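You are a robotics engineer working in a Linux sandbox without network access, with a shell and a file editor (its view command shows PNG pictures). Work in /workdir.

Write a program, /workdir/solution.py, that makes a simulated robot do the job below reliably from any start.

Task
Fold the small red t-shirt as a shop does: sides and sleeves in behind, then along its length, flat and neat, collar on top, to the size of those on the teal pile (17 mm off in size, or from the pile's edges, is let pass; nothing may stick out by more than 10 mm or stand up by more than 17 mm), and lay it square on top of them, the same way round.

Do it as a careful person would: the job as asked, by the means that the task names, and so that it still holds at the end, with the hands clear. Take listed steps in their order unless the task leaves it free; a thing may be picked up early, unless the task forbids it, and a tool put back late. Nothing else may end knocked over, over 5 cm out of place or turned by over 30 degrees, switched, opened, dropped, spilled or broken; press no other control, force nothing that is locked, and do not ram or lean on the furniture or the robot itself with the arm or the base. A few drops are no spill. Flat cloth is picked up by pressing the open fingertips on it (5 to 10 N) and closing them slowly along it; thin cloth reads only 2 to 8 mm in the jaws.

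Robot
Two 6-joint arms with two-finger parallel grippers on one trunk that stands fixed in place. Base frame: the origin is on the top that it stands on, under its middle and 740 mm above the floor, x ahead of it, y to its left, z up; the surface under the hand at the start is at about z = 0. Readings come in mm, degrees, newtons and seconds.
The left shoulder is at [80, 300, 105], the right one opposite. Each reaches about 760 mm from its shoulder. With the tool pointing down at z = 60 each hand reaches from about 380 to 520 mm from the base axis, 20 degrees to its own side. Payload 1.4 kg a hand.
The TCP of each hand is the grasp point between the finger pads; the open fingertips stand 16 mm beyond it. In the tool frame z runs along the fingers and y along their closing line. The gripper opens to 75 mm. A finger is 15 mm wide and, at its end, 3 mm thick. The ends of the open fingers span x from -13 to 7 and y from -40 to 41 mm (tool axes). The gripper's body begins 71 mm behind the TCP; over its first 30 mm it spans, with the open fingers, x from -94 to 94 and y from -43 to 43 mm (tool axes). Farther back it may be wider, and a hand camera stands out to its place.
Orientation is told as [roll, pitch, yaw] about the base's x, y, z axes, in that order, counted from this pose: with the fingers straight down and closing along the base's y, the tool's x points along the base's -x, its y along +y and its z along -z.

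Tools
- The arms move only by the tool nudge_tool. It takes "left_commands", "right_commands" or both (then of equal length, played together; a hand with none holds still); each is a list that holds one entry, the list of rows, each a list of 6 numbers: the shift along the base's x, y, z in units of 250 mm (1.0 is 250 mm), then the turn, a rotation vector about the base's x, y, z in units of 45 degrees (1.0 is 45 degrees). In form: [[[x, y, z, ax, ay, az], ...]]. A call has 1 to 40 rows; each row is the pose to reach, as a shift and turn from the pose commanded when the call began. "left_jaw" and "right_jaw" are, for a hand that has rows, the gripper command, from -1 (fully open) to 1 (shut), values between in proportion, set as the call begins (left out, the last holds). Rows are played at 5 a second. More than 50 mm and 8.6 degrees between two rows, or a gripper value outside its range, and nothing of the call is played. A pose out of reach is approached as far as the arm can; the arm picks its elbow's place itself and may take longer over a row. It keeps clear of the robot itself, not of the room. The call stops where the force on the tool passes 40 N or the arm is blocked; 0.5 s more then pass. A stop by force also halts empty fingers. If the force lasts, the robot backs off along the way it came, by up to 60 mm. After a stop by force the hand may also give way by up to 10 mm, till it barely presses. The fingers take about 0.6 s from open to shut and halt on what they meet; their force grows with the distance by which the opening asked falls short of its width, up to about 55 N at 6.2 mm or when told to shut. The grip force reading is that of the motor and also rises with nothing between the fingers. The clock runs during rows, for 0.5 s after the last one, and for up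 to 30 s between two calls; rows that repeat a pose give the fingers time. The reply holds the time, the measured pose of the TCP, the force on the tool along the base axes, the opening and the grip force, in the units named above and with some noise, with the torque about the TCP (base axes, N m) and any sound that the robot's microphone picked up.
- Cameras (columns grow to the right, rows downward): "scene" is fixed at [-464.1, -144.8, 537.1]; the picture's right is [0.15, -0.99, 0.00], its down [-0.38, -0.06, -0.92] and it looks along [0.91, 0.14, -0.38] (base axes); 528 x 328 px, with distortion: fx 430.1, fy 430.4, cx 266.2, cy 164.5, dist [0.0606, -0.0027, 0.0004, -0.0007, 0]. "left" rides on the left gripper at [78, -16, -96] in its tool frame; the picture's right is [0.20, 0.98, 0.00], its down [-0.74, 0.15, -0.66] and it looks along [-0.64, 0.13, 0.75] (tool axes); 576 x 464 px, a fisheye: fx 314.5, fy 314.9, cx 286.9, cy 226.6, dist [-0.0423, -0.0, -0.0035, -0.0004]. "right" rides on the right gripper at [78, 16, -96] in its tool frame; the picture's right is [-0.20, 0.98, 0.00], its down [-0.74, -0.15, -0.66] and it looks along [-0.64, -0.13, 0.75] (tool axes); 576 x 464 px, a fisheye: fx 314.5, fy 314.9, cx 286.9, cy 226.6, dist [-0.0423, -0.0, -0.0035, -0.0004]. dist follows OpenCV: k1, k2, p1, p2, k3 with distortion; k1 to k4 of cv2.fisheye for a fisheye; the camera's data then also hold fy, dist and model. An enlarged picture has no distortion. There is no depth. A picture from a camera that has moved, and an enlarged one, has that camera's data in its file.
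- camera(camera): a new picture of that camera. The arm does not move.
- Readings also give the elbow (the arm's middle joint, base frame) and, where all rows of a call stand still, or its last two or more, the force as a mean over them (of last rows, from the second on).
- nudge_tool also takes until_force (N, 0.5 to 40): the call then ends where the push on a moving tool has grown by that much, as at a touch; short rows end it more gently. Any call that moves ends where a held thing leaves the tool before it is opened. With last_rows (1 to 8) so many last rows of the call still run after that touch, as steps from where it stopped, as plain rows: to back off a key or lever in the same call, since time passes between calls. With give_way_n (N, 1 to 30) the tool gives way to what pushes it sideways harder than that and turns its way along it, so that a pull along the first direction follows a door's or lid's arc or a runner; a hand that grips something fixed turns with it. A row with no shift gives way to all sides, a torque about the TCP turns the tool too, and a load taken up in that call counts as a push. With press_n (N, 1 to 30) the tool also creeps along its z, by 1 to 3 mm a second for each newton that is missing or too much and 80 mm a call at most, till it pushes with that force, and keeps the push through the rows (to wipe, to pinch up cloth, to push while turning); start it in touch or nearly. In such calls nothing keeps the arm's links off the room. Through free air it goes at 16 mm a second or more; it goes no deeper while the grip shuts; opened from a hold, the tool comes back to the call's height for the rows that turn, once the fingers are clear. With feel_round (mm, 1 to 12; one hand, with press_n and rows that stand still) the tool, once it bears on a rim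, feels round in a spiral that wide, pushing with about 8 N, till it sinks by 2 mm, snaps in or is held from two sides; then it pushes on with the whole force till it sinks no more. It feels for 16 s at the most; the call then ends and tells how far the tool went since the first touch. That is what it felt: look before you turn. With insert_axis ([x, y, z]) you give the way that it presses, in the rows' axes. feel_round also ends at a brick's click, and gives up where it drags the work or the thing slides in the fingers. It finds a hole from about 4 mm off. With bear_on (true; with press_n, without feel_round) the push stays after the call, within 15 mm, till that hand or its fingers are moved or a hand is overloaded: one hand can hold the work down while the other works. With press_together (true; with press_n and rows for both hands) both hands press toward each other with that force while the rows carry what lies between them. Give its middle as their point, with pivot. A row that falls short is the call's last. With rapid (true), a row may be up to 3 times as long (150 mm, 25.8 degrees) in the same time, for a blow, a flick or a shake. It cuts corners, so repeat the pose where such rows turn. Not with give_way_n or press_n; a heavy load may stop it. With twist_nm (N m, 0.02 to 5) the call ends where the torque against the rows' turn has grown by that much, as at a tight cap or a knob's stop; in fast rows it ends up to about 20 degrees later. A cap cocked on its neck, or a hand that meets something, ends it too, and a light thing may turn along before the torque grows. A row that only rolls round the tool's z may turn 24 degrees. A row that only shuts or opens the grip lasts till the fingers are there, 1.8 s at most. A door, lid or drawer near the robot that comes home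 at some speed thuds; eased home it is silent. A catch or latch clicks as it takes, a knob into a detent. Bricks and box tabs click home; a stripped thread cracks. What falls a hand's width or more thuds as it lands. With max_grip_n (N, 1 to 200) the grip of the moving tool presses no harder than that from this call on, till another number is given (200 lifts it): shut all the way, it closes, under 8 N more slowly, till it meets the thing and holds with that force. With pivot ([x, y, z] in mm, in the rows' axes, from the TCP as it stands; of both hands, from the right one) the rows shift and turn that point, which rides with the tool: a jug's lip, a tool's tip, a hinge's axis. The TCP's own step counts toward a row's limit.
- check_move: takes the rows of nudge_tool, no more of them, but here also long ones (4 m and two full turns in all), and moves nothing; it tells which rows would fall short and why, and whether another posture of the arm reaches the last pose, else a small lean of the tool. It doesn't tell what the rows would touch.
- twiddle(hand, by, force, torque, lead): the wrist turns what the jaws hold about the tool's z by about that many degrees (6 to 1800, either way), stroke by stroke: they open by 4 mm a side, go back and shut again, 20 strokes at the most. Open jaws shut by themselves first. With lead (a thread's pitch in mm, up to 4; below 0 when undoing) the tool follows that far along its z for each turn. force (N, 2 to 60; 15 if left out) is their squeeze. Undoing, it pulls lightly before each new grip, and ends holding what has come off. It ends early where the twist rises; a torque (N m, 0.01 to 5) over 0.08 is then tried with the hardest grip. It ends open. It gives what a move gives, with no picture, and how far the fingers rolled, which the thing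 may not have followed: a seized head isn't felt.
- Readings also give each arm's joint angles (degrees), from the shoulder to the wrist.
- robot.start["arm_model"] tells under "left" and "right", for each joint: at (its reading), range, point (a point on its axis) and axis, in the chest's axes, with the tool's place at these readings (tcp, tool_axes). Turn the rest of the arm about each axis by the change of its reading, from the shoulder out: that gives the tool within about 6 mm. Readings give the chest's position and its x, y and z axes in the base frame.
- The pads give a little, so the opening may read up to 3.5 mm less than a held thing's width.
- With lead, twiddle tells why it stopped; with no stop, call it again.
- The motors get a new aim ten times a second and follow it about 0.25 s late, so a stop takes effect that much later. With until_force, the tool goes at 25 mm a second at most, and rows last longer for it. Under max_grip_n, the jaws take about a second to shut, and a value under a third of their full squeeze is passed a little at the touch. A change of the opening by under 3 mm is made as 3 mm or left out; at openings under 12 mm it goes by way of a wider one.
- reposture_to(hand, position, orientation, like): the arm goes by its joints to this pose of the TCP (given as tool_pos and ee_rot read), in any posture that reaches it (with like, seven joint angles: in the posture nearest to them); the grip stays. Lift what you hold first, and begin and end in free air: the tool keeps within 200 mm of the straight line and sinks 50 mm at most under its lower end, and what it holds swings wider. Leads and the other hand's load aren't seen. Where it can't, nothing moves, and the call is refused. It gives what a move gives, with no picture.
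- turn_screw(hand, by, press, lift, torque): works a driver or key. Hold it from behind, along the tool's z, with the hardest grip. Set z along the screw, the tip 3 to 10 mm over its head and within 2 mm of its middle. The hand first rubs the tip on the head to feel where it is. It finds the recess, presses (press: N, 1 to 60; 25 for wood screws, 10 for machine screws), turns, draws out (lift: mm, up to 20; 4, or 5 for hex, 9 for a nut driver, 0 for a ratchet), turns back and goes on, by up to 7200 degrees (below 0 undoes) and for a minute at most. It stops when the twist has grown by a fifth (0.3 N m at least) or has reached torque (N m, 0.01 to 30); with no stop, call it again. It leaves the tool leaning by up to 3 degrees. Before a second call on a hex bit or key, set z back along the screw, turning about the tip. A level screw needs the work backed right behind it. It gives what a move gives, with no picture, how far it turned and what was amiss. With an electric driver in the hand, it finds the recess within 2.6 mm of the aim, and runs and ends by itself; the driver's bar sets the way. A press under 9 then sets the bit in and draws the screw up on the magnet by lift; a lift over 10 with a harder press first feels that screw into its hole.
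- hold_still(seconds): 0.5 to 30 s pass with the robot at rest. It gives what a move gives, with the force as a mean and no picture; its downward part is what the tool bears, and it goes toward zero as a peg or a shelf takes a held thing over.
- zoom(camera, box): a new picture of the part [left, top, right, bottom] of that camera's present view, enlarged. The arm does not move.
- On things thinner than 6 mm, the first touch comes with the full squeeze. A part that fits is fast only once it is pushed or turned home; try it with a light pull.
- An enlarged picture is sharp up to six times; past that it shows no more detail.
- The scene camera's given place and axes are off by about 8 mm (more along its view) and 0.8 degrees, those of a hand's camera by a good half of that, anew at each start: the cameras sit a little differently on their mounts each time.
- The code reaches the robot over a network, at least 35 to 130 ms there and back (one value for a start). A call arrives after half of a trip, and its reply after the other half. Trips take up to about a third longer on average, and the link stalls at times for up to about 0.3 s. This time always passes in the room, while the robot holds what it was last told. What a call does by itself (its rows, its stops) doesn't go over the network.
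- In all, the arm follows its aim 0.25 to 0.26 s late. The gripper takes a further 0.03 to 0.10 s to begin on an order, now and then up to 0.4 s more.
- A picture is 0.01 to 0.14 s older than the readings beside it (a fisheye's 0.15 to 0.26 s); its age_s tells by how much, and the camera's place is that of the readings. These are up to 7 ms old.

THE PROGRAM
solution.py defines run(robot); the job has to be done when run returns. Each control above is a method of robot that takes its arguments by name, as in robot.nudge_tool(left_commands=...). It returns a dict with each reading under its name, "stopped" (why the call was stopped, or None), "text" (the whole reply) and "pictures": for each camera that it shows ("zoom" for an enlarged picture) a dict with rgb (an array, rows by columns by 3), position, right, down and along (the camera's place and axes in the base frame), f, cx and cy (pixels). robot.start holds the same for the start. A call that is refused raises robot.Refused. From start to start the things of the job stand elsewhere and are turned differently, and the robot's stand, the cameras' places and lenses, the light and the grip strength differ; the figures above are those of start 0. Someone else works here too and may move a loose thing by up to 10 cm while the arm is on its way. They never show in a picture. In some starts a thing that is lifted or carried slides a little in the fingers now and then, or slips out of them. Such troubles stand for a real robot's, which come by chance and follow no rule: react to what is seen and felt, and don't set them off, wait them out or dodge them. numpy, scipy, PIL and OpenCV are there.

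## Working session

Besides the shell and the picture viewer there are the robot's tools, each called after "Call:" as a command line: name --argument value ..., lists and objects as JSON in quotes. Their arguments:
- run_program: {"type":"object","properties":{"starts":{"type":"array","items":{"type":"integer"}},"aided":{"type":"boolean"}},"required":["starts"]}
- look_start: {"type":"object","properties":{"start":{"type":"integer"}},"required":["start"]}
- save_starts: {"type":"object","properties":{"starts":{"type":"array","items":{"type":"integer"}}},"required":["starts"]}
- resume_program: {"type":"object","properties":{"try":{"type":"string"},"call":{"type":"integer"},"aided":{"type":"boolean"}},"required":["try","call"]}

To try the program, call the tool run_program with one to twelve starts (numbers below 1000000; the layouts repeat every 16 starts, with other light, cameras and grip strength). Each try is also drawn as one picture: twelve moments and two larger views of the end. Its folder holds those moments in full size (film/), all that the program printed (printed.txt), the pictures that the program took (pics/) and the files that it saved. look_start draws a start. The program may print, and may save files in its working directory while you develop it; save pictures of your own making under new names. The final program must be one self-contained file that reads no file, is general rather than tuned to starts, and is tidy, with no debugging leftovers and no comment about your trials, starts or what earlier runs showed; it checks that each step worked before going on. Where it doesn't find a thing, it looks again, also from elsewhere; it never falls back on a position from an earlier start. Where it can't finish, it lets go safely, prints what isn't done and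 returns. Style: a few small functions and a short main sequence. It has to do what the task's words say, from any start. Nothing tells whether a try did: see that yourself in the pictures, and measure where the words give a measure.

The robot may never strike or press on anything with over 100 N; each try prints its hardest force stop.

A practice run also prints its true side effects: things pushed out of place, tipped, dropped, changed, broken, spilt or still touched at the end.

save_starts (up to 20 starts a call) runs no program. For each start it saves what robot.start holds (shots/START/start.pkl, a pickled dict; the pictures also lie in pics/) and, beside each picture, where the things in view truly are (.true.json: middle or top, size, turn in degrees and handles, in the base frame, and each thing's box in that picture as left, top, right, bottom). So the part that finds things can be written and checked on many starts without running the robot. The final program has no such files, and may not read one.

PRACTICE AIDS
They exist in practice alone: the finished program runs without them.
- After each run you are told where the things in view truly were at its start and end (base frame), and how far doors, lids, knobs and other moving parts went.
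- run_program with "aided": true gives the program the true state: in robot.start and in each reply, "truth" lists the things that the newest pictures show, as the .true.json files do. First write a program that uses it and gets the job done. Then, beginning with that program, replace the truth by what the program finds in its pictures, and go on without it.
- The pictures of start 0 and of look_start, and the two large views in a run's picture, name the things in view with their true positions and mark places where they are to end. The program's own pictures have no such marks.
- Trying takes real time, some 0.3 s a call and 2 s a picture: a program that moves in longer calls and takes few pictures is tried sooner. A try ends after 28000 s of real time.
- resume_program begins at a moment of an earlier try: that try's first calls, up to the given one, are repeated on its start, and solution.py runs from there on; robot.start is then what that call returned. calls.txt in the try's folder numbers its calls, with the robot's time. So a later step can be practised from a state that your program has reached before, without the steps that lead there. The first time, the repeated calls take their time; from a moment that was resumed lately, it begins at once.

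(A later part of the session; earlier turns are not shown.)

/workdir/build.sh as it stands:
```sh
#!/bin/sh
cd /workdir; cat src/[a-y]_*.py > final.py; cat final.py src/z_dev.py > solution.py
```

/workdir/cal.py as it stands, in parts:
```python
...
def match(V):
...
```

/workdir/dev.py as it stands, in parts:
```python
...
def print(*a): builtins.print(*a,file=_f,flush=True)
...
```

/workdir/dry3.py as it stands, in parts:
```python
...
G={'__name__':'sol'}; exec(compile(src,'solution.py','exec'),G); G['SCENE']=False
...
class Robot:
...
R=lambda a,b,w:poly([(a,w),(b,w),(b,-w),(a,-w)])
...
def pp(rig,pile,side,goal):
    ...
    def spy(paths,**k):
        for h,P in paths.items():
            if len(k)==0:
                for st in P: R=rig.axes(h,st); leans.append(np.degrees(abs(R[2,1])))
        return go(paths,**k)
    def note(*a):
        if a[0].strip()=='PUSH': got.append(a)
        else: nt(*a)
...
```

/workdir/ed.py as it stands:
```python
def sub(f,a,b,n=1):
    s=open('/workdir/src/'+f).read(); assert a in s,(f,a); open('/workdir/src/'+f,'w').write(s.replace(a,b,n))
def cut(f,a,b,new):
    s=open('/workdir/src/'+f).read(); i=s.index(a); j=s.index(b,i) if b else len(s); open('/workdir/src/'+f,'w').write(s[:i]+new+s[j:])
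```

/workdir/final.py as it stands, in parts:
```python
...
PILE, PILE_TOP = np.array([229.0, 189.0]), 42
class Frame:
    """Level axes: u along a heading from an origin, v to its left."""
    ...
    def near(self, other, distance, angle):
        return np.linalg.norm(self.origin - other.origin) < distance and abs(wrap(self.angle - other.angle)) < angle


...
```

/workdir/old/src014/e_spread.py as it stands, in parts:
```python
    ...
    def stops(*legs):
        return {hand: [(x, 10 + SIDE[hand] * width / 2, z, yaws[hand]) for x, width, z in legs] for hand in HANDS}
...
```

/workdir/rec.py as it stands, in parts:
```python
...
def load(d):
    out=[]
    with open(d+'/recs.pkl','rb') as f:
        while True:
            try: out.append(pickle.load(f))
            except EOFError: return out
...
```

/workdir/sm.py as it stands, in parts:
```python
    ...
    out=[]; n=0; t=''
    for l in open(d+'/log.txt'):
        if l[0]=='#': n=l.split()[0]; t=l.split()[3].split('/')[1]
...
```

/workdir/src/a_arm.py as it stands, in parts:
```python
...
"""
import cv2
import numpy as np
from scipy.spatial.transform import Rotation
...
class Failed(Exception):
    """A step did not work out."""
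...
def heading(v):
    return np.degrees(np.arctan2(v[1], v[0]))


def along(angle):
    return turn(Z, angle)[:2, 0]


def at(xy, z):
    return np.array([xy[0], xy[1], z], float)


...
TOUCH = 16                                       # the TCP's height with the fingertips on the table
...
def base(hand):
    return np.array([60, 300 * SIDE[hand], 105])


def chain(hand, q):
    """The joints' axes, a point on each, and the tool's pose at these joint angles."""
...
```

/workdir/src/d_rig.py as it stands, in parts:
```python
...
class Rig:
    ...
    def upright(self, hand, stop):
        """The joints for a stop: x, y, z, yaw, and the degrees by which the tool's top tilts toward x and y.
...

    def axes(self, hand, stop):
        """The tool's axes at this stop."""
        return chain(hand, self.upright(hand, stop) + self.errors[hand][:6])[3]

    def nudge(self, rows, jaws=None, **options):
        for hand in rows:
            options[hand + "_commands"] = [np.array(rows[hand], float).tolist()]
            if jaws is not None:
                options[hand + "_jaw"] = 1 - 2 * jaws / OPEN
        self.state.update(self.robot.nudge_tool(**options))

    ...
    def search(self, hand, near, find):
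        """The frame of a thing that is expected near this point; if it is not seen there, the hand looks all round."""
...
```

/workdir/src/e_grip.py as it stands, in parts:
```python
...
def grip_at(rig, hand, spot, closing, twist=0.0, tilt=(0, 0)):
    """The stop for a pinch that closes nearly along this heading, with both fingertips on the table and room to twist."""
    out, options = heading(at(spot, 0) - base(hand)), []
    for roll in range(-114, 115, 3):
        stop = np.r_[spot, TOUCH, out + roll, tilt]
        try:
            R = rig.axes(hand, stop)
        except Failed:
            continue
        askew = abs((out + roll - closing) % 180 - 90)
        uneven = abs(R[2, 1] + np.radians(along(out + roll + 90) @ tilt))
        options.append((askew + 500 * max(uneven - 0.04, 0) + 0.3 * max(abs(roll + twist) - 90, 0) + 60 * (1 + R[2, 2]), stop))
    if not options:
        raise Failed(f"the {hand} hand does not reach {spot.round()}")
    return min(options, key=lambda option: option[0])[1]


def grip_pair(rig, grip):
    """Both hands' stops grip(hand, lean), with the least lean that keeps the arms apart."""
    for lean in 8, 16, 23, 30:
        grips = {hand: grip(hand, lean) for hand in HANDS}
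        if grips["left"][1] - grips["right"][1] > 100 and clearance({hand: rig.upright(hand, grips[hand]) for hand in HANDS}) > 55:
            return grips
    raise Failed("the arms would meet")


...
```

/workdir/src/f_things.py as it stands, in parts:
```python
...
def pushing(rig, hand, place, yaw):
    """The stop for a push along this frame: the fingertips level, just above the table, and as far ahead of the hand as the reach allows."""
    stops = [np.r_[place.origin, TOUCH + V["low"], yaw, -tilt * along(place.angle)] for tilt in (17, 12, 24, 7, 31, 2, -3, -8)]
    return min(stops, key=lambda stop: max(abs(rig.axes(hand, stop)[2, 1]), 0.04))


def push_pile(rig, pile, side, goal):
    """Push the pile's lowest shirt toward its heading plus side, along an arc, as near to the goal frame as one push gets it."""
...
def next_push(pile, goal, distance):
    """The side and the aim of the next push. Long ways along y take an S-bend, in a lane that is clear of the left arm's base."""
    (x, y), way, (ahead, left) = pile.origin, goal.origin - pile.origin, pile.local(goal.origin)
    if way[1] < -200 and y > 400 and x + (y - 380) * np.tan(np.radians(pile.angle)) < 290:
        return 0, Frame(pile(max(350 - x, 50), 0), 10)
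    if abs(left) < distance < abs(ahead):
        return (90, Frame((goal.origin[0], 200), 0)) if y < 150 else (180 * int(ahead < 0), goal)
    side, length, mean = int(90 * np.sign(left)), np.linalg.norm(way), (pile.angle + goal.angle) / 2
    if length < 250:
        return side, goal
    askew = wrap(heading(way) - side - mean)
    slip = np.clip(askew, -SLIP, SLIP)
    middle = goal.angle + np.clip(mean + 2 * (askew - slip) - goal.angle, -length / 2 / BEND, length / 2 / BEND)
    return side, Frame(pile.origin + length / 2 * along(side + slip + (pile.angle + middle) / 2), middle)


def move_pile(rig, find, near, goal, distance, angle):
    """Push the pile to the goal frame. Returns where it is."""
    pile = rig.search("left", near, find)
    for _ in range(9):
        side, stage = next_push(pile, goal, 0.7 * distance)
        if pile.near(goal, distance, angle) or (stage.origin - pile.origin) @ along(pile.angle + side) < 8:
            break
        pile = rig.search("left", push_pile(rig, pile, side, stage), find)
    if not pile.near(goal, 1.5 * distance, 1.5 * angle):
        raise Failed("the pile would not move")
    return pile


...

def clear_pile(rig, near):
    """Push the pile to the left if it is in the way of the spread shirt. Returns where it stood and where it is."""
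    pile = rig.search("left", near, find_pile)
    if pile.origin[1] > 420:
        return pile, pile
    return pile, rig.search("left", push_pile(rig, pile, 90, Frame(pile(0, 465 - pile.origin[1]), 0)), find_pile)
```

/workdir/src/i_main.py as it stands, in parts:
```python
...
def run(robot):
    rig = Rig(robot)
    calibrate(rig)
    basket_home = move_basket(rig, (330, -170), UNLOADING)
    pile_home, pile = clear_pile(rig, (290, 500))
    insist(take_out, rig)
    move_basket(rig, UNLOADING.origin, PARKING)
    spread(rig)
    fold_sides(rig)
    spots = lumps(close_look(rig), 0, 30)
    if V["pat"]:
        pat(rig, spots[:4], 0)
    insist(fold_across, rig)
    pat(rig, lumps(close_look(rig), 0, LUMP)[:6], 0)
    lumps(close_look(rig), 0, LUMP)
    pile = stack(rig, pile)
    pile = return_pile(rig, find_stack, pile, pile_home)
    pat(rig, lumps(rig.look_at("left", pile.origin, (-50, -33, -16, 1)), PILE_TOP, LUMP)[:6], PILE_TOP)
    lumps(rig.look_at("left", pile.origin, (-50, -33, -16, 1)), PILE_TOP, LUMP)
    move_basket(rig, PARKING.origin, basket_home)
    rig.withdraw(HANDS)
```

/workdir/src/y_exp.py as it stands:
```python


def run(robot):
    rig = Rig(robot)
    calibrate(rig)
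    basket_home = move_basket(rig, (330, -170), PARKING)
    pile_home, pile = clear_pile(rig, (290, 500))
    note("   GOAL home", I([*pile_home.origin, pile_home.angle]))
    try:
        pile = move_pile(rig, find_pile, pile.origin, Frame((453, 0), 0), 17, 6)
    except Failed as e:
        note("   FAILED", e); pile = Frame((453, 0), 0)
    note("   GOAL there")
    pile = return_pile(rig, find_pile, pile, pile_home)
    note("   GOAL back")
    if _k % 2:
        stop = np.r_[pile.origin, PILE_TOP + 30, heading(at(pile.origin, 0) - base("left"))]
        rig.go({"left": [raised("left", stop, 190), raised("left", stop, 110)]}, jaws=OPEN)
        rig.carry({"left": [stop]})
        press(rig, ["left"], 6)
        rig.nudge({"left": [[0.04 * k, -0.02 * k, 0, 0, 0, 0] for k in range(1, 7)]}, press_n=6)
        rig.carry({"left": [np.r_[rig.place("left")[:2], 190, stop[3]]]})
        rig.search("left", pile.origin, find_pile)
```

```bash
cd /workdir; cat > /tmp/e1.py <<'E'
from ed import *
cut('d_rig.py','    def axes(self','    def nudge(self','')
sub('d_rig.py','''    def nudge(self''','''    def best(self, hand, stops, cost):
        """Of these stops, the one in reach with the least cost(stop, the tool's axes there)."""
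        options = []
        for stop in stops:
            with suppress(Failed):
                options.append((cost(stop, chain(hand, self.upright(hand, stop) + self.errors[hand][:6])[3]), stop))
        if not options:
            raise Failed(f"the {hand} hand does not reach {stops[0][:2].round()}")
        return min(options, key=lambda option: option[0])[1]

    def nudge(self''')
sub('a_arm.py','import cv2\n','from contextlib import suppress\n\nimport cv2\n')
cut('e_grip.py','    out, options = heading(at(spot','def grip_pair','''    out = heading(at(spot, 0) - base(hand))

    def cost(stop, R):
        askew = abs((stop[3] - closing) % 180 - 90)
        uneven = abs(R[2, 1] + np.radians(along(stop[3] + 90) @ tilt))
        return askew + 500 * max(uneven - 0.04, 0) + 0.3 * max(abs(stop[3] - out + twist) - 90, 0) + 60 * (1 + R[2, 2])

    return rig.best(hand, [np.r_[spot, TOUCH, out + roll, tilt] for roll in range(-114, 115, 3)], cost)


''')
sub('f_things.py','return min(stops, key=lambda stop: max(abs(rig.axes(hand, stop)[2, 1]), 0.04))','return rig.best(hand, stops, lambda _, R: max(abs(R[2, 1]), 0.04))')
cut('f_things.py','def move_pile','def clear_pile','''def move_pile(rig, find, near, goal, distance, angle, aim=None):
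    """Push the pile, by way of aim if that is given, till it is this near to the goal frame. Returns where it is."""
    pile = rig.search("left", near, find)
    for _ in range(9):
        side, stage = next_push(pile, aim or goal, 0.6 * distance)
        if pile.near(goal, distance, angle) or (stage.origin - pile.origin) @ along(pile.angle + side) < 8:
            break
        pile = rig.search("left", push_pile(rig, pile, side, stage), find)
    if not pile.near(goal, 1.5 * distance, 1.5 * angle):
        raise Failed("the pile would not move")
    return pile


def return_pile(rig, find, near, home):
    """Push the pile back to where it stood, as nearly as the left arm's base leaves room for the hand."""
    aim = Frame(home.origin + [np.clip(250 - home.origin[0], 0, 12), 0], home.angle + np.clip((10 - home.angle) / 3, -10, 12))
    return move_pile(rig, find, near, home, 27, 17, aim)


''')
sub('y_exp.py','return_pile(rig, find_pile, pile, pile_home)','return_pile(rig, find_pile, pile.origin, pile_home)')
sub('i_main.py','return_pile(rig, find_stack, pile, pile_home)','return_pile(rig, find_stack, pile.origin, pile_home)')
sub('y_exp.py','note("   FAILED", e)','note("   FAILED !!", e)')
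s=open('/workdir/dry3.py').read().replace("R=rig.axes(h,st)","R=G['chain'](h,rig.upright(h,st)+rig.errors[h][:6])[3]"); open('/workdir/dry3.py','w').write(s)
E
PYTHONPATH=. python3 /tmp/e1.py; ./build.sh
for l in 0 1 2 3 4 5 6 7 8 9 10 11 12 13 14 15; do (echo "L$l"; PILE=1 python3 dry3.py 8 $l | grep -v '!!low\|pole' | uniq | cut -c1-150) > /tmp/d$l.txt & [ $((l%2)) = 1 ] && wait; done; cat /tmp/d{1,4,8,12}.txt; grep -l 'EXC\|FAILED\|limit\|gap' /tmp/d*.txt; cat /tmp/d{2,3,5,9,10,11,13,14}.txt | grep -v 'side [0-4]$'
```

```text
L1
  !! 90 290,379,-29 to 332,454,-12 slip -9 tilts 17,17 side 1
  !! -90 332,454,-12 to 380,224,14 slip 11 tilts 17,17,17,17 side 1
  !! -90 380,224,14 to 453,0,0 slip 11 tilts 17,17,17,17 side 1
  !! 90 453,0,0 to 372,190,24 slip 11 tilts 17,17,31,31 side 7
  !! 90 372,190,24 to 321,387,-17 slip 11 tilts 17,17,17,17 side 2
  !! -90 321,387,-17 to 311,368,-17 slip -11 tilts 17 side 0
L4
  !! 0 213,532,-24 to 340,482,3 slip -11 tilts 17,17,17 side 1
  !! -90 340,482,3 to 400,242,3 slip 11 tilts 17,17,17,17 side 1
  !! -90 400,242,3 to 453,0,0 slip 11 tilts 17,17,17,17 side 1
  !! 90 453,0,0 to 377,190,22 slip 11 tilts 17,17,24,31 side 6
  !! 90 377,190,22 to 276,347,21 slip 11 tilts 7,17,17 side 1
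  !! 90 276,347,21 to 236,444,3 slip 11 tilts 17,17 side 0
  !! 90 236,444,3 to 226,532,-13 slip 11 tilts 17,-3 side 2
L8
  !! 0 214,612,18 to 343,654,10 slip 4 tilts 17,17,17 side 1
  !! -90 343,654,10 to 412,330,5 slip 5 tilts -8,-8,7,17,17 side 7
  !! -90 412,330,5 to 436,165,2 slip 5 tilts 17,17,17 side 1
  !! -90 436,165,2 to 453,0,0 slip 5 tilts 17,17,17 side 1
  !! 90 453,0,0 to 401,200,7 slip 11 tilts 17,17,17,24 side 1
  !! 90 401,200,7 to 321,409,13 slip 11 tilts 12,17,17,17 side 1
  !! 90 321,409,13 to 226,612,15 slip 11 tilts 17,17,17,17 side 1
L12
  !! 0 245,495,-27 to 339,447,-6 slip -10 tilts 17,17 side 1
  !! -90 339,447,-6 to 390,222,10 slip 11 tilts 17,17,17,17 side 1
  !! -90 390,222,10 to 453,0,0 slip 11 tilts 17,17,17,17 side 1
  !! 90 453,0,0 to 369,197,24 slip 11 tilts 17,17,31,31 side 6
  !! 90 369,197,24 to 285,334,17 slip 11 tilts 17,17,17 side 2
  !! 90 285,334,17 to 254,428,-2 slip 11 tilts 17,17 side 0
  !! 90 254,428,-2 to 251,495,-15 slip 11 tilts 17,-3 side 2
L2
L3
L5
L9
L10
L11
L13
L14
```

```bash
cd /workdir; cat > /tmp/e1.py <<'E'
from ed import *
sub('f_things.py','''    if way[1] < -200 and y > 400 and x + (y - 380) * np.tan(np.radians(pile.angle)) < 290:
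        return 0, Frame(pile(max(350 - x, 50), 0), 10)
''','''    lane = x + (y - 380) * np.tan(np.radians(pile.angle))
    if way[1] < -200 and y > 400 and lane < 275:
        return 0, Frame(pile(max(350 - max(x, lane), 40), 0), 10)
''')
E
PYTHONPATH=. python3 /tmp/e1.py; ./build.sh
```

```text
(no output)
```

Call:
run_program --starts '[64,65,67,68,70,71,72,73,76,77,78,79]' --aided true

```text
start 64: the program ran to its end; ended at 283 s after 169 calls; force stops 1, the hardest at 40 N; side effects: none; picture: runs/033_start64/film.png
truly, at the start (base frame, mm): small red t-shirt middle [280.0, -151.0, 43.0], its own corners (two of the hem, then the upper outer ends) [[295.0, -118.0, 8.0], [293.0, -178.0, 7.0], [319.0, -238.0, 7.0], [232.0, -107.0, 7.0]], the middle of its top edge [279.0, -184.0, 59.0], 17% lying open; shallow washing basket middle [285.0, -160.0, 28.0], turned 98.0 degrees; folded teal t-shirt middle [255.0, 566.0, 31.0], turned 121.0 degrees; folded teal t-shirt middle [253.0, 577.0, 10.0], turned 118.0 degrees
truly, at the end (base frame, mm): small red t-shirt middle [220.0, -329.0, 41.0], its own corners (two of the hem, then the upper outer ends) [[242.0, -296.0, 8.0], [231.0, -355.0, 7.0], [247.0, -418.0, 7.0], [181.0, -275.0, 7.0]], the middle of its top edge [212.0, -367.0, 47.0], 17% lying open; folded teal t-shirt middle [272.0, 578.0, 31.0], turned 112.0 degrees; shallow washing basket middle [225.0, -336.0, 28.0], turned 89.0 degrees

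start 65: the program ran to its end; ended at 279 s after 172 calls; force stops 2, the hardest at 40 N; side effects: tee pile was pushed out of place; tee pile was pushed out of place; picture: runs/033_start65/film.png
truly, at the start (base frame, mm): small red t-shirt middle [274.0, -257.0, 43.0], its own corners (two of the hem, then the upper outer ends) [[289.0, -225.0, 8.0], [288.0, -284.0, 7.0], [314.0, -344.0, 7.0], [226.0, -214.0, 7.0]], the middle of its top edge [274.0, -291.0, 59.0], 16% lying open; folded teal t-shirt middle [290.0, 379.0, 31.0], turned 61.0 degrees; shallow washing basket middle [279.0, -267.0, 28.0], turned 99.0 degrees; folded teal t-shirt middle [297.0, 381.0, 10.0], turned 59.0 degrees
truly, at the end (base frame, mm): small red t-shirt middle [246.0, -316.0, 41.0], its own corners (two of the hem, then the upper outer ends) [[267.0, -283.0, 8.0], [258.0, -342.0, 7.0], [275.0, -404.0, 7.0], [206.0, -263.0, 7.0]], the middle of its top edge [239.0, -353.0, 48.0], 18% lying open; folded teal t-shirt middle [397.0, 239.0, 24.0], turned 87.0 degrees; shallow washing basket middle [252.0, -323.0, 28.0], turned 91.0 degrees; folded teal t-shirt middle [430.0, 102.0, 10.0], turned 84.0 degrees
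EXC Failed('find_pile sees nothing')

start 67: the program ran to its end; ended at 332 s after 185 calls; force stops 0; side effects: none; picture: runs/033_start67/film.png
truly, at the start (base frame, mm): small red t-shirt middle [306.0, -200.0, 43.0], its own corners (two of the hem, then the upper outer ends) [[335.0, -179.0, 8.0], [305.0, -231.0, 7.0], [299.0, -295.0, 7.0], [285.0, -138.0, 7.0]], the middle of its top edge [290.0, -229.0, 59.0], 17% lying open; shallow washing basket middle [306.0, -211.0, 28.0], turned 70.0 degrees; folded teal t-shirt middle [376.0, 454.0, 31.0], turned 78.0 degrees; folded teal t-shirt middle [379.0, 466.0, 10.0], turned 76.0 degrees
truly, at the end (base frame, mm): small red t-shirt middle [227.0, -326.0, 40.0], its own corners (two of the hem, then the upper outer ends) [[248.0, -293.0, 8.0], [239.0, -352.0, 7.0], [256.0, -415.0, 7.0], [186.0, -274.0, 7.0]], the middle of its top edge [219.0, -364.0, 47.0], 18% lying open; folded teal t-shirt middle [423.0, 443.0, 31.0], turned 79.0 degrees; shallow washing basket middle [232.0, -333.0, 28.0], turned 91.0 degrees; folded teal t-shirt middle [388.0, 467.0, 10.0], turned 80.0 degrees

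start 68: the program ran to its end; ended at 251 s after 168 calls; force stops 1, the hardest at 40 N; side effects: tee pile was pushed out of place; tee pile was pushed out of place; picture: runs/033_start68/film.png
truly, at the start (base frame, mm): small red t-shirt middle [298.0, -172.0, 43.0], its own corners (two of the hem, then the upper outer ends) [[300.0, -136.0, 8.0], [321.0, -192.0, 7.0], [368.0, -238.0, 7.0], [237.0, -150.0, 7.0]], the middle of its top edge [311.0, -203.0, 59.0], 16% lying open; shallow washing basket middle [307.0, -179.0, 28.0], turned 121.0 degrees; folded teal t-shirt middle [213.0, 532.0, 31.0], turned 66.0 degrees; folded teal t-shirt middle [219.0, 534.0, 10.0], turned 63.0 degrees
truly, at the end (base frame, mm): small red t-shirt middle [225.0, -318.0, 40.0], its own corners (two of the hem, then the upper outer ends) [[247.0, -285.0, 8.0], [236.0, -344.0, 7.0], [250.0, -407.0, 7.0], [187.0, -263.0, 7.0]], the middle of its top edge [216.0, -355.0, 47.0], 18% lying open; shallow washing basket middle [230.0, -325.0, 28.0], turned 88.0 degrees; folded teal t-shirt middle [472.0, 180.0, 31.0], turned 86.0 degrees; folded teal t-shirt middle [446.0, 128.0, 10.0], turned 85.0 degrees
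EXC Failed('find_pile sees nothing')

start 70: the program ran to its end; ended at 269 s after 159 calls; force stops 0; side effects: none; picture: runs/033_start70/film.png
truly, at the start (base frame, mm): small red t-shirt middle [339.0, -100.0, 43.0], its own corners (two of the hem, then the upper outer ends) [[369.0, -81.0, 8.0], [337.0, -131.0, 7.0], [328.0, -195.0, 7.0], [321.0, -38.0, 7.0]], the middle of its top edge [322.0, -129.0, 59.0], 16% lying open; shallow washing basket middle [339.0, -111.0, 28.0], turned 67.0 degrees; folded teal t-shirt middle [366.0, 617.0, 31.0], turned 105.0 degrees; folded teal t-shirt middle [363.0, 619.0, 10.0], turned 103.0 degrees
truly, at the end (base frame, mm): small red t-shirt middle [210.0, -331.0, 40.0], its own corners (two of the hem, then the upper outer ends) [[231.0, -296.0, 8.0], [224.0, -356.0, 7.0], [242.0, -418.0, 7.0], [170.0, -278.0, 7.0]], the middle of its top edge [203.0, -370.0, 44.0], 18% lying open; shallow washing basket middle [217.0, -337.0, 28.0], turned 92.0 degrees; folded teal t-shirt middle [368.0, 635.0, 31.0], turned 96.0 degrees

start 71: the program ran to its end; ended at 317 s after 192 calls; force stops 0; side effects: tee pile was pushed out of place; picture: runs/033_start71/film.png
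truly, at the start (base frame, mm): small red t-shirt middle [333.0, -99.0, 43.0], its own corners (two of the hem, then the upper outer ends) [[338.0, -63.0, 8.0], [355.0, -120.0, 7.0], [398.0, -169.0, 7.0], [274.0, -72.0, 7.0]], the middle of its top edge [344.0, -130.0, 59.0], 17% lying open; shallow washing basket middle [341.0, -106.0, 28.0], turned 116.0 degrees; folded teal t-shirt middle [229.0, 484.0, 31.0], turned 73.0 degrees; folded teal t-shirt middle [234.0, 491.0, 10.0], turned 70.0 degrees
truly, at the end (base frame, mm): small red t-shirt middle [233.0, -324.0, 40.0], its own corners (two of the hem, then the upper outer ends) [[254.0, -289.0, 8.0], [246.0, -349.0, 7.0], [262.0, -411.0, 7.0], [193.0, -269.0, 7.0]], the middle of its top edge [226.0, -363.0, 44.0], 18% lying open; folded teal t-shirt middle [298.0, 454.0, 31.0], turned 77.0 degrees; folded teal t-shirt middle [251.0, 487.0, 10.0], turned 75.0 degrees; shallow washing basket middle [239.0, -329.0, 28.0], turned 91.0 degrees

start 72: the program ran to its end; ended at 339 s after 196 calls; force stops 3, the hardest at 40 N; side effects: tee pile was pushed out of place; tee pile was pushed out of place; picture: runs/033_start72/film.png
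truly, at the start (base frame, mm): small red t-shirt middle [308.0, -176.0, 43.0], its own corners (two of the hem, then the upper outer ends) [[308.0, -140.0, 8.0], [333.0, -194.0, 7.0], [382.0, -236.0, 7.0], [246.0, -158.0, 7.0]], the middle of its top edge [323.0, -206.0, 59.0], 17% lying open; shallow washing basket middle [317.0, -182.0, 28.0], turned 125.0 degrees; folded teal t-shirt middle [214.0, 612.0, 31.0], turned 108.0 degrees; folded teal t-shirt middle [212.0, 617.0, 10.0], turned 105.0 degrees
truly, at the end (base frame, mm): small red t-shirt middle [204.0, -331.0, 40.0], its own corners (two of the hem, then the upper outer ends) [[228.0, -298.0, 8.0], [215.0, -357.0, 7.0], [227.0, -420.0, 7.0], [169.0, -274.0, 7.0]], the middle of its top edge [194.0, -368.0, 46.0], 18% lying open; folded teal t-shirt middle [451.0, 250.0, 31.0], turned 88.0 degrees; shallow washing basket middle [210.0, -337.0, 28.0], turned 86.0 degrees; folded teal t-shirt middle [437.0, 168.0, 10.0], turned 77.0 degrees
EXC Failed('find_pile sees nothing')

start 73: the program ran to its end; ended at 376 s after 219 calls; force stops 0; side effects: none; picture: runs/033_start73/film.png
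truly, at the start (base frame, mm): small red t-shirt middle [389.0, -157.0, 43.0], its own corners (two of the hem, then the upper outer ends) [[412.0, -130.0, 8.0], [395.0, -187.0, 7.0], [404.0, -251.0, 7.0], [354.0, -102.0, 7.0]], the middle of its top edge [380.0, -189.0, 59.0], 17% lying open; shallow washing basket middle [391.0, -168.0, 28.0], turned 83.0 degrees; folded teal t-shirt middle [293.0, 492.0, 31.0], turned 64.0 degrees; folded teal t-shirt middle [300.0, 494.0, 10.0], turned 61.0 degrees
truly, at the end (base frame, mm): small red t-shirt middle [229.0, -320.0, 40.0], its own corners (two of the hem, then the upper outer ends) [[250.0, -286.0, 8.0], [241.0, -345.0, 7.0], [257.0, -408.0, 7.0], [189.0, -266.0, 7.0]], the middle of its top edge [221.0, -358.0, 47.0], 18% lying open; folded teal t-shirt middle [336.0, 461.0, 31.0], turned 77.0 degrees; shallow washing basket middle [234.0, -326.0, 28.0], turned 90.0 degrees; folded teal t-shirt middle [329.0, 468.0, 10.0], turned 76.0 degrees

start 76: the program ran to its end; ended at 338 s after 192 calls; force stops 1, the hardest at 40 N; side effects: none; picture: runs/033_start76/film.png
truly, at the start (base frame, mm): small red t-shirt middle [346.0, -98.0, 43.0], its own corners (two of the hem, then the upper outer ends) [[362.0, -66.0, 8.0], [359.0, -126.0, 7.0], [382.0, -186.0, 7.0], [299.0, -53.0, 7.0]], the middle of its top edge [344.0, -131.0, 59.0], 16% lying open; shallow washing basket middle [350.0, -107.0, 28.0], turned 97.0 degrees; folded teal t-shirt middle [245.0, 495.0, 31.0], turned 63.0 degrees; folded teal t-shirt middle [252.0, 497.0, 10.0], turned 60.0 degrees
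truly, at the end (base frame, mm): small red t-shirt middle [210.0, -329.0, 40.0], its own corners (two of the hem, then the upper outer ends) [[232.0, -296.0, 8.0], [221.0, -355.0, 7.0], [234.0, -418.0, 7.0], [172.0, -273.0, 7.0]], the middle of its top edge [200.0, -366.0, 46.0], 18% lying open; folded teal t-shirt middle [262.0, 485.0, 31.0], turned 77.0 degrees; folded teal t-shirt middle [259.0, 488.0, 10.0], turned 76.0 degrees; shallow washing basket middle [215.0, -335.0, 28.0], turned 88.0 degrees

start 77: the program ran to its end; ended at 340 s after 210 calls; force stops 1, the hardest at 40 N; side effects: tee pile was pushed out of place; tee pile was pushed out of place; picture: runs/033_start77/film.png
truly, at the start (base frame, mm): small red t-shirt middle [347.0, -228.0, 43.0], its own corners (two of the hem, then the upper outer ends) [[378.0, -211.0, 8.0], [343.0, -259.0, 7.0], [329.0, -322.0, 7.0], [333.0, -165.0, 7.0]], the middle of its top edge [328.0, -256.0, 59.0], 17% lying open; shallow washing basket middle [346.0, -239.0, 28.0], turned 63.0 degrees; folded teal t-shirt middle [342.0, 481.0, 31.0], turned 84.0 degrees; folded teal t-shirt middle [344.0, 495.0, 10.0], turned 82.0 degrees
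truly, at the end (base frame, mm): small red t-shirt middle [205.0, -330.0, 40.0], its own corners (two of the hem, then the upper outer ends) [[230.0, -298.0, 8.0], [215.0, -356.0, 7.0], [226.0, -419.0, 7.0], [171.0, -272.0, 7.0]], the middle of its top edge [193.0, -369.0, 43.0], 18% lying open; folded teal t-shirt middle [434.0, 470.0, 10.0], turned 63.0 degrees; folded teal t-shirt middle [455.0, 524.0, 31.0], turned 84.0 degrees; shallow washing basket middle [211.0, -336.0, 28.0], turned 85.0 degrees
EXC Failed('find_pile sees nothing')

start 78: the program ran to its end; ended at 307 s after 185 calls; force stops 1, the hardest at 40 N; side effects: tee pile was pushed out of place; tee pile was pushed out of place; picture: runs/033_start78/film.png
truly, at the start (base frame, mm): small red t-shirt middle [306.0, -117.0, 43.0], its own corners (two of the hem, then the upper outer ends) [[322.0, -85.0, 8.0], [320.0, -144.0, 7.0], [344.0, -204.0, 7.0], [258.0, -73.0, 7.0]], the middle of its top edge [305.0, -150.0, 59.0], 17% lying open; shallow washing basket middle [311.0, -126.0, 28.0], turned 98.0 degrees; folded teal t-shirt middle [344.0, 495.0, 31.0], turned 65.0 degrees; folded teal t-shirt middle [351.0, 497.0, 10.0], turned 62.0 degrees
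truly, at the end (base frame, mm): small red t-shirt middle [245.0, -320.0, 40.0], its own corners (two of the hem, then the upper outer ends) [[266.0, -287.0, 8.0], [256.0, -346.0, 7.0], [273.0, -408.0, 7.0], [205.0, -267.0, 7.0]], the middle of its top edge [237.0, -358.0, 47.0], 18% lying open; folded teal t-shirt middle [456.0, 183.0, 31.0], turned 90.0 degrees; shallow washing basket middle [250.0, -327.0, 28.0], turned 90.0 degrees; folded teal t-shirt middle [440.0, 116.0, 10.0], turned 86.0 degrees
EXC Failed('find_pile sees nothing')

start 79: the program ran to its end; ended at 301 s after 183 calls; force stops 0; side effects: none; picture: runs/033_start79/film.png
truly, at the start (base frame, mm): small red t-shirt middle [385.0, -186.0, 43.0], its own corners (two of the hem, then the upper outer ends) [[389.0, -151.0, 8.0], [407.0, -208.0, 7.0], [450.0, -255.0, 7.0], [325.0, -161.0, 7.0]], the middle of its top edge [395.0, -218.0, 59.0], 17% lying open; shallow washing basket middle [393.0, -193.0, 28.0], turned 118.0 degrees; folded teal t-shirt middle [363.0, 583.0, 31.0], turned 78.0 degrees; folded teal t-shirt middle [366.0, 594.0, 10.0], turned 75.0 degrees
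truly, at the end (base frame, mm): small red t-shirt middle [230.0, -322.0, 40.0], its own corners (two of the hem, then the upper outer ends) [[254.0, -288.0, 8.0], [242.0, -348.0, 7.0], [256.0, -410.0, 7.0], [193.0, -266.0, 7.0]], the middle of its top edge [222.0, -361.0, 44.0], 18% lying open; shallow washing basket middle [237.0, -328.0, 28.0], turned 89.0 degrees; folded teal t-shirt middle [414.0, 555.0, 31.0], turned 85.0 degrees; folded teal t-shirt middle [377.0, 585.0, 10.0], turned 83.0 degrees
```

```bash
cd /workdir; cat > pl.py <<'E'
"""pl.py RUN starts: pushes with true results"""
import pickle,sys,re,numpy as np
def recs(d):
    R=[]
    with open(d+'/recs.pkl','rb') as f:
        try:
            while 1: R.append(pickle.load(f))
        except EOFError: pass
    return R
for s in sys.argv[2:]:
    d=f'runs/{sys.argv[1]}_start{s}'; T={}
    for r in recs(d):
        t=[t for t in r.get('truth') or [] if 'teal' in t['name']] if isinstance(r.get('truth'),list) else []
        if t: T[r['n']]=sorted(t,key=lambda t:-t['centre'][2])
    print('==',s); n=0; zs=[]
    for l in open(d+'/log.txt'):
        if l[0]=='#':
            n=int(l.split()[0][1:])
            m=re.search(r'push_pile n=\d+ \| . (-?\d+),(-?\d+),(\d+) \S+ F(\S+)',l)
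            if m and int(m[3])<45: zs.append(m[3]+('!' if 'stopped' in l else '')+(f'(F{m[4]})' if np.abs(eval(m[4])).max()>9 else ''))
        if re.match(r'\s*PUSH',l): print(' ',l.strip()[5:].replace('tilts ','t'),end=' '); zs=[]
        if re.match(r'\s*(GOAL|EXC|FAILED)',l): print(' ',l.strip()[:60])
        if re.match(r'\s*PILE',l):
            t=max((T.get(k,[]) for k in range(n+1,n+4)),key=len); o=''
            if len(t)==2:
                a=np.radians(t[1]['yaw']-90); dd=np.subtract(t[0]['centre'],t[1]['centre'])[:2]@np.array([[np.cos(a),-np.sin(a)],[np.sin(a),np.cos(a)]]); o=f"top-low {dd.round().astype(int).tolist()} {t[0]['yaw']-t[1]['yaw']:.0f}"
            print('z',*zs,'->',l.strip()[5:],o); zs=[]
E
python3 pl.py 033 64 65 68 70 72 73 76 78
```

```text
== 64
z -> 234,571 32 216,189 top-low [-3, -11] 3
  GOAL home 234,571,32
z -> 232,570 32 215,190 top-low [-3, -11] 3
  -90 232,570,32 to 382,303,16 slip 5 t17,17,17,17,17   FAILED push
z 30 21! 27(F-1,-10,-2) -> 235,571 35 222,179 
  -90 235,571,35 to 386,305,17 slip 3 t17,17,17,17,17 z 25(F-1,-10,0) 18 24 21 22 29 -> 370,305 23 217,188 top-low [0, 0] 3
  -90 370,305,23 to 427,158,12 slip 4 t17,17,17 z 27 22 21 24 -> 426,154 15 213,192 top-low [4, -6] 1
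  -90 426,154,15 to 453,0,0 slip 2 t17,17,17 z 28 21 22 25 -> 449,-2 4 214,192 
  GOAL there
z -> 449,-2 2 211,195 
  90 449,-2,2 to 408,190,10 slip 6 t17,17,17 z 28 21 19 26 26 -> 428,195 5 214,185 top-low [7, 10] -1
  90 428,195,5 to 354,390,15 slip 11 t12,17,17,17 z 26 16 24 22 30 -> 381,400 13 214,182 top-low [8, 8] 1
  90 381,400,13 to 274,587,25 slip 11 t17,17,17,17 z 28 17 23 22 30 -> 306,599 23 220,180 top-low [6, -2] 2
  180 306,599,23 to 246,571,-335 slip 1 t-8,7 z 23 26 28 -> 251,580 24 215,181 
  GOAL back
== 65
z -> 288,373 -30 186,218 top-low [-5, -5] 2
  90 288,373,-30 to 334,453,-11 slip -9 t17,17 z 34 26 29 33 -> 316,449 -4 181,219 top-low [-2, -1] 6
  GOAL home 288,373,-30
z -> 316,448 -4 182,219 top-low [-2, -1] 6
  -90 316,448,-4 to 381,223,14 slip 11 t17,17,17,17   FAILED push
z 34 25 33 34! 40 -> 367,227 19 218,188 top-low [-2, -11] 0
  -90 367,227,19 to 453,0,0 slip 11 t17,17,17,17 z 33 28 28 28 29 -> 407,-2 -8 190,216 top-low [-1, -15] -1
  90 407,-2,-8 to 453,200,0 slip -8 t17,17,17,31 z 36 28 33 37 35 -> 447,184 -6 206,219 top-low [3, 60] 2
  -90 447,184,-6 to 453,0,0 slip 5 t17,17,17 z 32 30 28 30 27 -> 450,-5 4 215,187 
  GOAL there
z -> 449,-7 1 216,187 
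  90 449,-7,1 to 366,182,24 slip 11 t17,17,31,31 z 27 36 44 32(F4,-4,10) 40 -> 394,194 6 216,186 
  90 394,194,6 to 377,382,-18 slip 11 t17,17,17   FAILED push
z 40 34! 38 -> 404,205 -6 228,253 
z -> 403,178 -4 294,249 top-low [-47, 133] 3
  EXC Failed('find_pile sees nothing') ['run:1213', 'run:1156'
== 68
z -> 205,535 -25 183,219 top-low [-4, -5] 3
  GOAL home 205,535,-25
z -> 205,536 -24 184,216 top-low [-4, -5] 3
  0 205,536,-24 to 262,506,-11 slip -11 t17,17 z 32 24 32 -> 258,515 -9 184,218 top-low [-2, -14] 3
  0 258,515,-9 to 349,501,9 slip -9 t17,17 z 36 25 26 35 -> 347,511 10 229,184 top-low [15, 1] 4
  -90 347,511,10 to 411,258,5 slip 7 t12,17,17,17 z 31 24 31 31 31 32 -> 393,258 6 218,188 top-low [14, 0] 1
  -90 393,258,6 to 427,130,3 slip 10 t17,17,17 z 34 28 30 31 -> 412,130 6 221,192 top-low [16, -6] 0
  -90 412,130,6 to 445,-2,0 slip 11 t17,17,17 z 34 27 29 29 -> 424,1 2 220,199 
  90 424,1,2 to 450,183,0 slip -9 t17,17,17   FAILED push
z 33 31 35 37! -> 456,161 -4 229,231 top-low [21, 54] 1
z -> 455,162 -3 230,230 top-low [21, 54] 1
  FAILED !! find_pile sees nothing
  GOAL there
z -> 457,160 -3 230,227 top-low [21, 54] 1
z -> 455,159 -6 228,235 top-low [21, 54] 1
  EXC Failed('find_pile sees nothing') ['run:1213', 'run:1156'
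== 70
z -> 344,622 17 214,181 top-low [2, -3] 2
  GOAL home 344,622,17
z -> 343,622 17 214,183 top-low [2, -3] 2
  -90 343,622,17 to 421,316,8 slip 2 t-8,2,17,17,17 z 30 20(F5,10,3) 18 23 22 30 -> 426,319 12 211,186 top-low [3, 4] 3
  -90 426,319,12 to 448,160,6 slip -1 t17,17,17 z 27 21 21 23 -> 455,160 8 210,197 top-low [3, -6] 1
  -90 455,160,8 to 453,0,0 slip -5 t17,17,17 z 27 21 23 26 -> 464,-2 2 211,201 
  GOAL there
z -> 464,-1 2 211,203 
  90 464,-1,2 to 443,192,6 slip 3 t17,17,24 z 28 20 25 29(F-8,-10,1) 17 -> 458,198 -1 186,210 top-low [4, 9] 0
  90 458,198,-1 to 416,413,7 slip 8 t7,17,17,17 z 23 17 23 22 31 -> 442,420 5 214,182 top-low [7, 10] 1
  90 442,420,5 to 363,629,15 slip 11 t17,17,17,17 z 28 21 21 21 24 -> 390,638 11 219,187 
  180 390,638,11 to 344,622,-345 slip 6 t-8 z 24 23 28 -> 347,634 9 214,191 
  GOAL back
== 72
z -> 197,619 21 215,182 
  GOAL home 197,619,21
z -> 196,619 21 214,181 top-low [1, -5] 3
  -90 196,619,21 to 353,323,13 slip 11 t7,17,17,17,17   FAILED push
z 35 20! 28 -> 229,580 23 214,179 
  -90 229,580,23 to 369,302,11 slip 10 t12,17,17,17,17 z 29(F-1,-10,-2) 20 24 31 31 29 -> 353,305 14 212,186 top-low [0, 2] 1
  -90 353,305,14 to 412,156,8 slip 11 t17,17,17 z 29 22 29 29 -> 399,156 10 209,196 top-low [2, -5] 1
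  -90 399,156,10 to 444,-2,0 slip 11 t17,17,17 z 31 24 23 25 30 -> 422,-6 2 209,193 
  90 422,-6,2 to 450,183,0 slip -10 t17,17,17 z 31 22 19 36 -> 444,153 -5 241,219 
  -90 444,153,-5 to 453,0,0 slip 6 t17,17,17 z 33 23 25 25 -> 454,-7 1 226,194 
  GOAL there
z -> 455,-8 1 224,194 
  90 455,-8,1 to 399,197,8 slip 11 t17,17,17,24 z 32 32 29 36 39 -> 442,169 -9 254,221 top-low [-4, 78] 9
  90 442,169,-9 to 352,406,29 slip 11 t7,12,17,17   FAILED push
z 35 36 38! 43 -> 446,244 -5 164,208 
  90 446,244,-5 to 346,442,36 slip 11 t17,17,17,17   FAILED push
z 36 38! 42 -> 437,279 -2 150,198 
z -> 449,224 -4 259,227 top-low [-5, 83] 11
  EXC Failed('find_pile sees nothing') ['run:1213', 'run:1156'
== 73
z -> 288,491 -26 183,218 top-low [-5, -5] 3
  GOAL home 288,491,-26
z -> 288,492 -26 183,219 top-low [-5, -5] 3
  0 288,492,-26 to 344,466,-13 slip -6 t17,17 z 28 22 25 -> 346,465 -18 184,229 top-low [13, -7] 4
  -90 346,465,-18 to 382,229,13 slip 11 t17,17,17,17 z 26 18 21 23 30 -> 355,224 17 222,187 top-low [15, 3] 3
  -90 355,224,17 to 436,-6,0 slip 11 t17,17,17,17 z 28 22 22 21 25 -> 403,-9 0 202,226 
  90 403,-9,0 to 441,184,0 slip -11 t17,17,17 z 29 22 21 21 23 -> 427,193 -2 185,233 top-low [24, 6] -1
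  -90 427,193,-2 to 453,0,0 slip 9 t17,17,17 z 28 22 22 21 23 -> 448,-7 3 234,194 
  GOAL there
z -> 449,-7 3 233,188 
  90 449,-7,3 to 375,189,16 slip 11 t17,17,17,31 z 27 21 22 19 23 -> 408,210 14 238,186 top-low [31, 13] -1
  90 408,210,14 to 340,347,17 slip 11 t12,17,17 z 27 19 22 30 -> 366,359 15 239,185 top-low [31, 10] -1
  90 366,359,15 to 339,452,-4 slip 11 t17,17 z 27 17 22 29 -> 353,448 -11 182,241 top-low [29, -3] 0
  90 353,448,-11 to 354,490,-14 slip 11 t17 z 28 22 25 -> 363,483 -19 188,247 top-low [30, 9] -2
  -90 363,483,-19 to 350,459,-14 slip -11 t12 z 30 19 26 -> 361,466 -13 181,244 top-low [31, -3] -1
  180 361,466,-13 to 288,491,-14 slip -6 t7,17 z 27 17 19 31 -> 290,485 -13 181,222 top-low [8, -4] 1
  GOAL back
z -> 328,461 -12 181,221 top-low [8, -5] 1
== 76
z -> 220,506 -26 186,222 top-low [-5, -5] 3
  GOAL home 220,506,-26
z -> 220,505 -25 184,220 top-low [-5, -5] 3
  0 220,505,-25 to 340,454,1 slip -11 t17,17,7 z 28 24 23 25 -> 342,488 15 221,188 top-low [18, 0] 5
  -90 342,488,15 to 413,248,7 slip 5 t17,17,17,17 z 26 19 21 22 29 -> 395,246 14 218,189 top-low [17, 2] 5
  -90 395,246,14 to 431,125,7 slip 6 t17,17,17 z 29 23 22 23 -> 424,119 9 223,194 top-low [19, -8] 2
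  -90 424,119,9 to 453,0,0 slip 9 t17,17 z 28 22 22 23 -> 445,-1 4 224,201 
  GOAL there
z -> 442,-4 3 228,196 
  90 442,-4,3 to 361,186,22 slip 11 t17,17,24,31 z 29 22(F-10,-6,-1) 19 17 25 -> 382,210 18 223,186 top-low [18, 9] 0
  90 382,210,18 to 300,354,20 slip 11 t17,17,17 z 24 19 23 22 31 -> 331,369 17 221,183 top-low [18, 8] 0
  90 331,369,17 to 303,450,0 slip 11 t17,17   FAILED push
z 27 19! 26 -> 316,397 6 229,184 top-low [19, 7] 0
  90 316,397,6 to 302,515,-14 slip 11 t17,17 z 27 23 23 26 -> 319,512 -23 185,234 top-low [14, 9] -2
  -90 319,512,-23 to 295,470,-14 slip -11 t17 z 25 21 28 -> 310,478 -10 182,231 top-low [18, -3] 0
  180 310,478,-10 to 232,506,-14 slip -8 t17,17 z 27 29 30 24 -> 236,494 -11 182,221 top-low [4, -2] 1
  GOAL back
== 78
z -> 317,502 -25 183,219 top-low [-5, -5] 3
  GOAL home 317,502,-25
z -> 318,502 -25 184,218 top-low [-5, -5] 3
  0 318,502,-25 to 354,485,-17 slip -4 t17 z 30 25 31 -> 356,488 -19 184,231 top-low [12, -3] 4
  -90 356,488,-19 to 384,241,10 slip 11 t12,17,17,17   FAILED push
z 25 33 40! -> 344,406 -3 215,226 top-low [13, -42] 0
  -90 344,406,-3 to 396,202,9 slip 11 t17,17,17,17 z 35 20 26 25 33 -> 372,181 14 222,213 top-low [16, -26] 1
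  -90 372,181,14 to 432,-7,0 slip 11 t17,17,17 z 33 23 28 26 26 -> 403,-14 1 220,219 top-low [15, -25] 1
  90 403,-14,1 to 407,9,0 slip -11 t17 z 34 25 27 -> 409,12 -5 186,230 top-low [22, 3] -3
  90 409,12,-5 to 450,183,0 slip -11 t17,17,17 z 35 24 21 26 30 -> 431,197 -4 186,232 top-low [23, 6] 0
  -90 431,197,-4 to 453,0,0 slip 8 t17,17,17,17 z 31 22 29 29 22 -> 445,5 5 234,207 top-low [29, -10] -1
  GOAL there
z -> 445,6 5 234,205 top-low [29, -10] -1
  90 445,6,5 to 387,185,9 slip 11 t17,17,17 z 29 31 36(F-6,-10,3) 37(F4,-3,10) 36 -> 427,166 -4 228,224 top-low [11, 68] 4
z -> 424,165 -4 227,225 top-low [11, 68] 4
  EXC Failed('find_pile sees nothing') ['run:1213', 'run:1156'
```

```bash
cd /workdir; python3 pl.py 033 67 71 77 79 | grep -B2 -A3 'GOAL back' | cut -c1-170; for s in 67 73 79; do grep -A12 'GOAL back' runs/033_start$s/log.txt | grep '^#' | cut -c1-120 | head -7; done
```

```text
  90 424,329,9 to 393,459,-4 slip 11 t17,17,17 z 26 17 22 29 -> 418,454 -10 181,227 top-low [17, -4] -1
  180 418,454,-10 to 368,453,-4 slip 9 t-8 z 29 24 26 -> 377,462 -11 183,214 top-low [-1, -1] -1
  GOAL back
z -> 398,444 -10 185,250 top-low [39, -18] -1
== 71
z -> 222,486 -16 185,217 top-low [-2, -8] 3
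--
z -> 295,401 0 34,86 top-low [12, -6] 3
z -> 248,479 -13 180,210 
  GOAL back
z -> 271,463 -13 194,247 top-low [54, -20] 2
== 77
z -> 343,499 -2 185,218 top-low [0, -14] 2
--
  -90 423,592,-14 to 412,559,-4 slip -11 t-8 z 21 25 28 -> 416,564 -4 180,226 top-low [8, -12] 2
  180 416,564,-4 to 342,584,-4 slip -11 t-8,-8 z 20(F10,4,1) 29 31 19 -> 351,580 -5 181,219 
  GOAL back
z -> 377,567 -2 196,251 top-low [40, -25] 2
#173 t=314 real 5/614  n=19 | l 377,463,111 0,-2,24 F-2,-1,0 w75.1 g0 
#174 t=314 real 1/615  n=1 | l 378,463,71 0,-1,24 F-6,-2,-2 w75.1 g0 
#175 t=316 real 2/617 press n=4 | l 379,462,60 0,-1,24 F1,0,0 w75.1 g0 
#176 t=317 real 3/620 press n=4 | l 379,463,52 0,-1,24 F2,0,1 w75.1 g0 
#177 t=319 real 3/623 press n=4 | l 379,464,51 0,-1,23 F3,1,6 w74.9 g0 
#178 t=321 real 3/626  n=6 | l 422,437,49 1,1,23 F-10,-1,5 w74.7 g0 
#179 t=322 real 3/630  n=4 | l 436,432,172 -2,-18,24 F6,1,4 w75.1 g0 
#207 t=358 real 3/699  n=20 | l 292,484,115 0,-2,38 F-3,-2,0 w75.1 g0 
#208 t=359 real 2/700  n=2 | l 290,485,71 0,-2,38 F1,1,2 w75.1 g0 
#209 t=361 real 1/702 press n=4 | l 290,485,59 0,-1,38 F1,0,1 w75.1 g0 
#210 t=362 real 2/704 press n=4 | l 290,486,54 0,-1,38 F1,1,3 w75.1 g0 
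#211 t=364 real 2/706 press n=4 | l 291,486,53 0,-2,38 F2,0,6 w74.7 g0 
#212 t=365 real 3/709  n=6 | l 333,458,51 2,1,37 F-6,1,7 w74.7 g0 
#213 t=367 real 3/711  n=5 | l 348,457,174 -3,-11,38 F1,0,1 w75.1 g0 
#171 t=284 real 5/636  n=19 | l 355,586,111 1,-7,41 F2,3,0 w75.0 g0 
#172 t=285 real 2/637  n=2 | l 346,575,70 2,-2,41 F4,4,1 w75.0 g0 
#173 t=286 real 1/639 press n=4 | l 346,577,59 2,-3,41 F7,5,1 w75.0 g0 
#174 t=288 real 3/642 press n=4 | l 346,577,52 2,-3,41 F2,1,3 w75.0 g0 
#175 t=289 real 3/645 press n=4 | l 346,577,51 2,-4,41 F3,2,4 w75.0 g0 
#176 t=291 real 5/650  n=6 | l 393,553,49 3,-3,41 F-6,0,6 w74.8 g0 
#177 t=292 real 3/653  n=4 | l 405,550,167 -2,-20,41 F-1,0,0 w75.0 g0 
```

```bash
cd /workdir; python3 - <<'E'
import cv2,numpy as np,glob
ims=[cv2.imread(sorted(glob.glob(f'runs/033_start{s}/film/*.png'))[k]) for s,k in ((67,6),(71,6),(73,6),(79,7))]
ims=[cv2.resize(i,(528,328)) for i in ims]
cv2.imwrite('v/a.png',np.vstack([np.hstack(ims[:2]),np.hstack(ims[2:])]))
E
```

```text
(no output)
```

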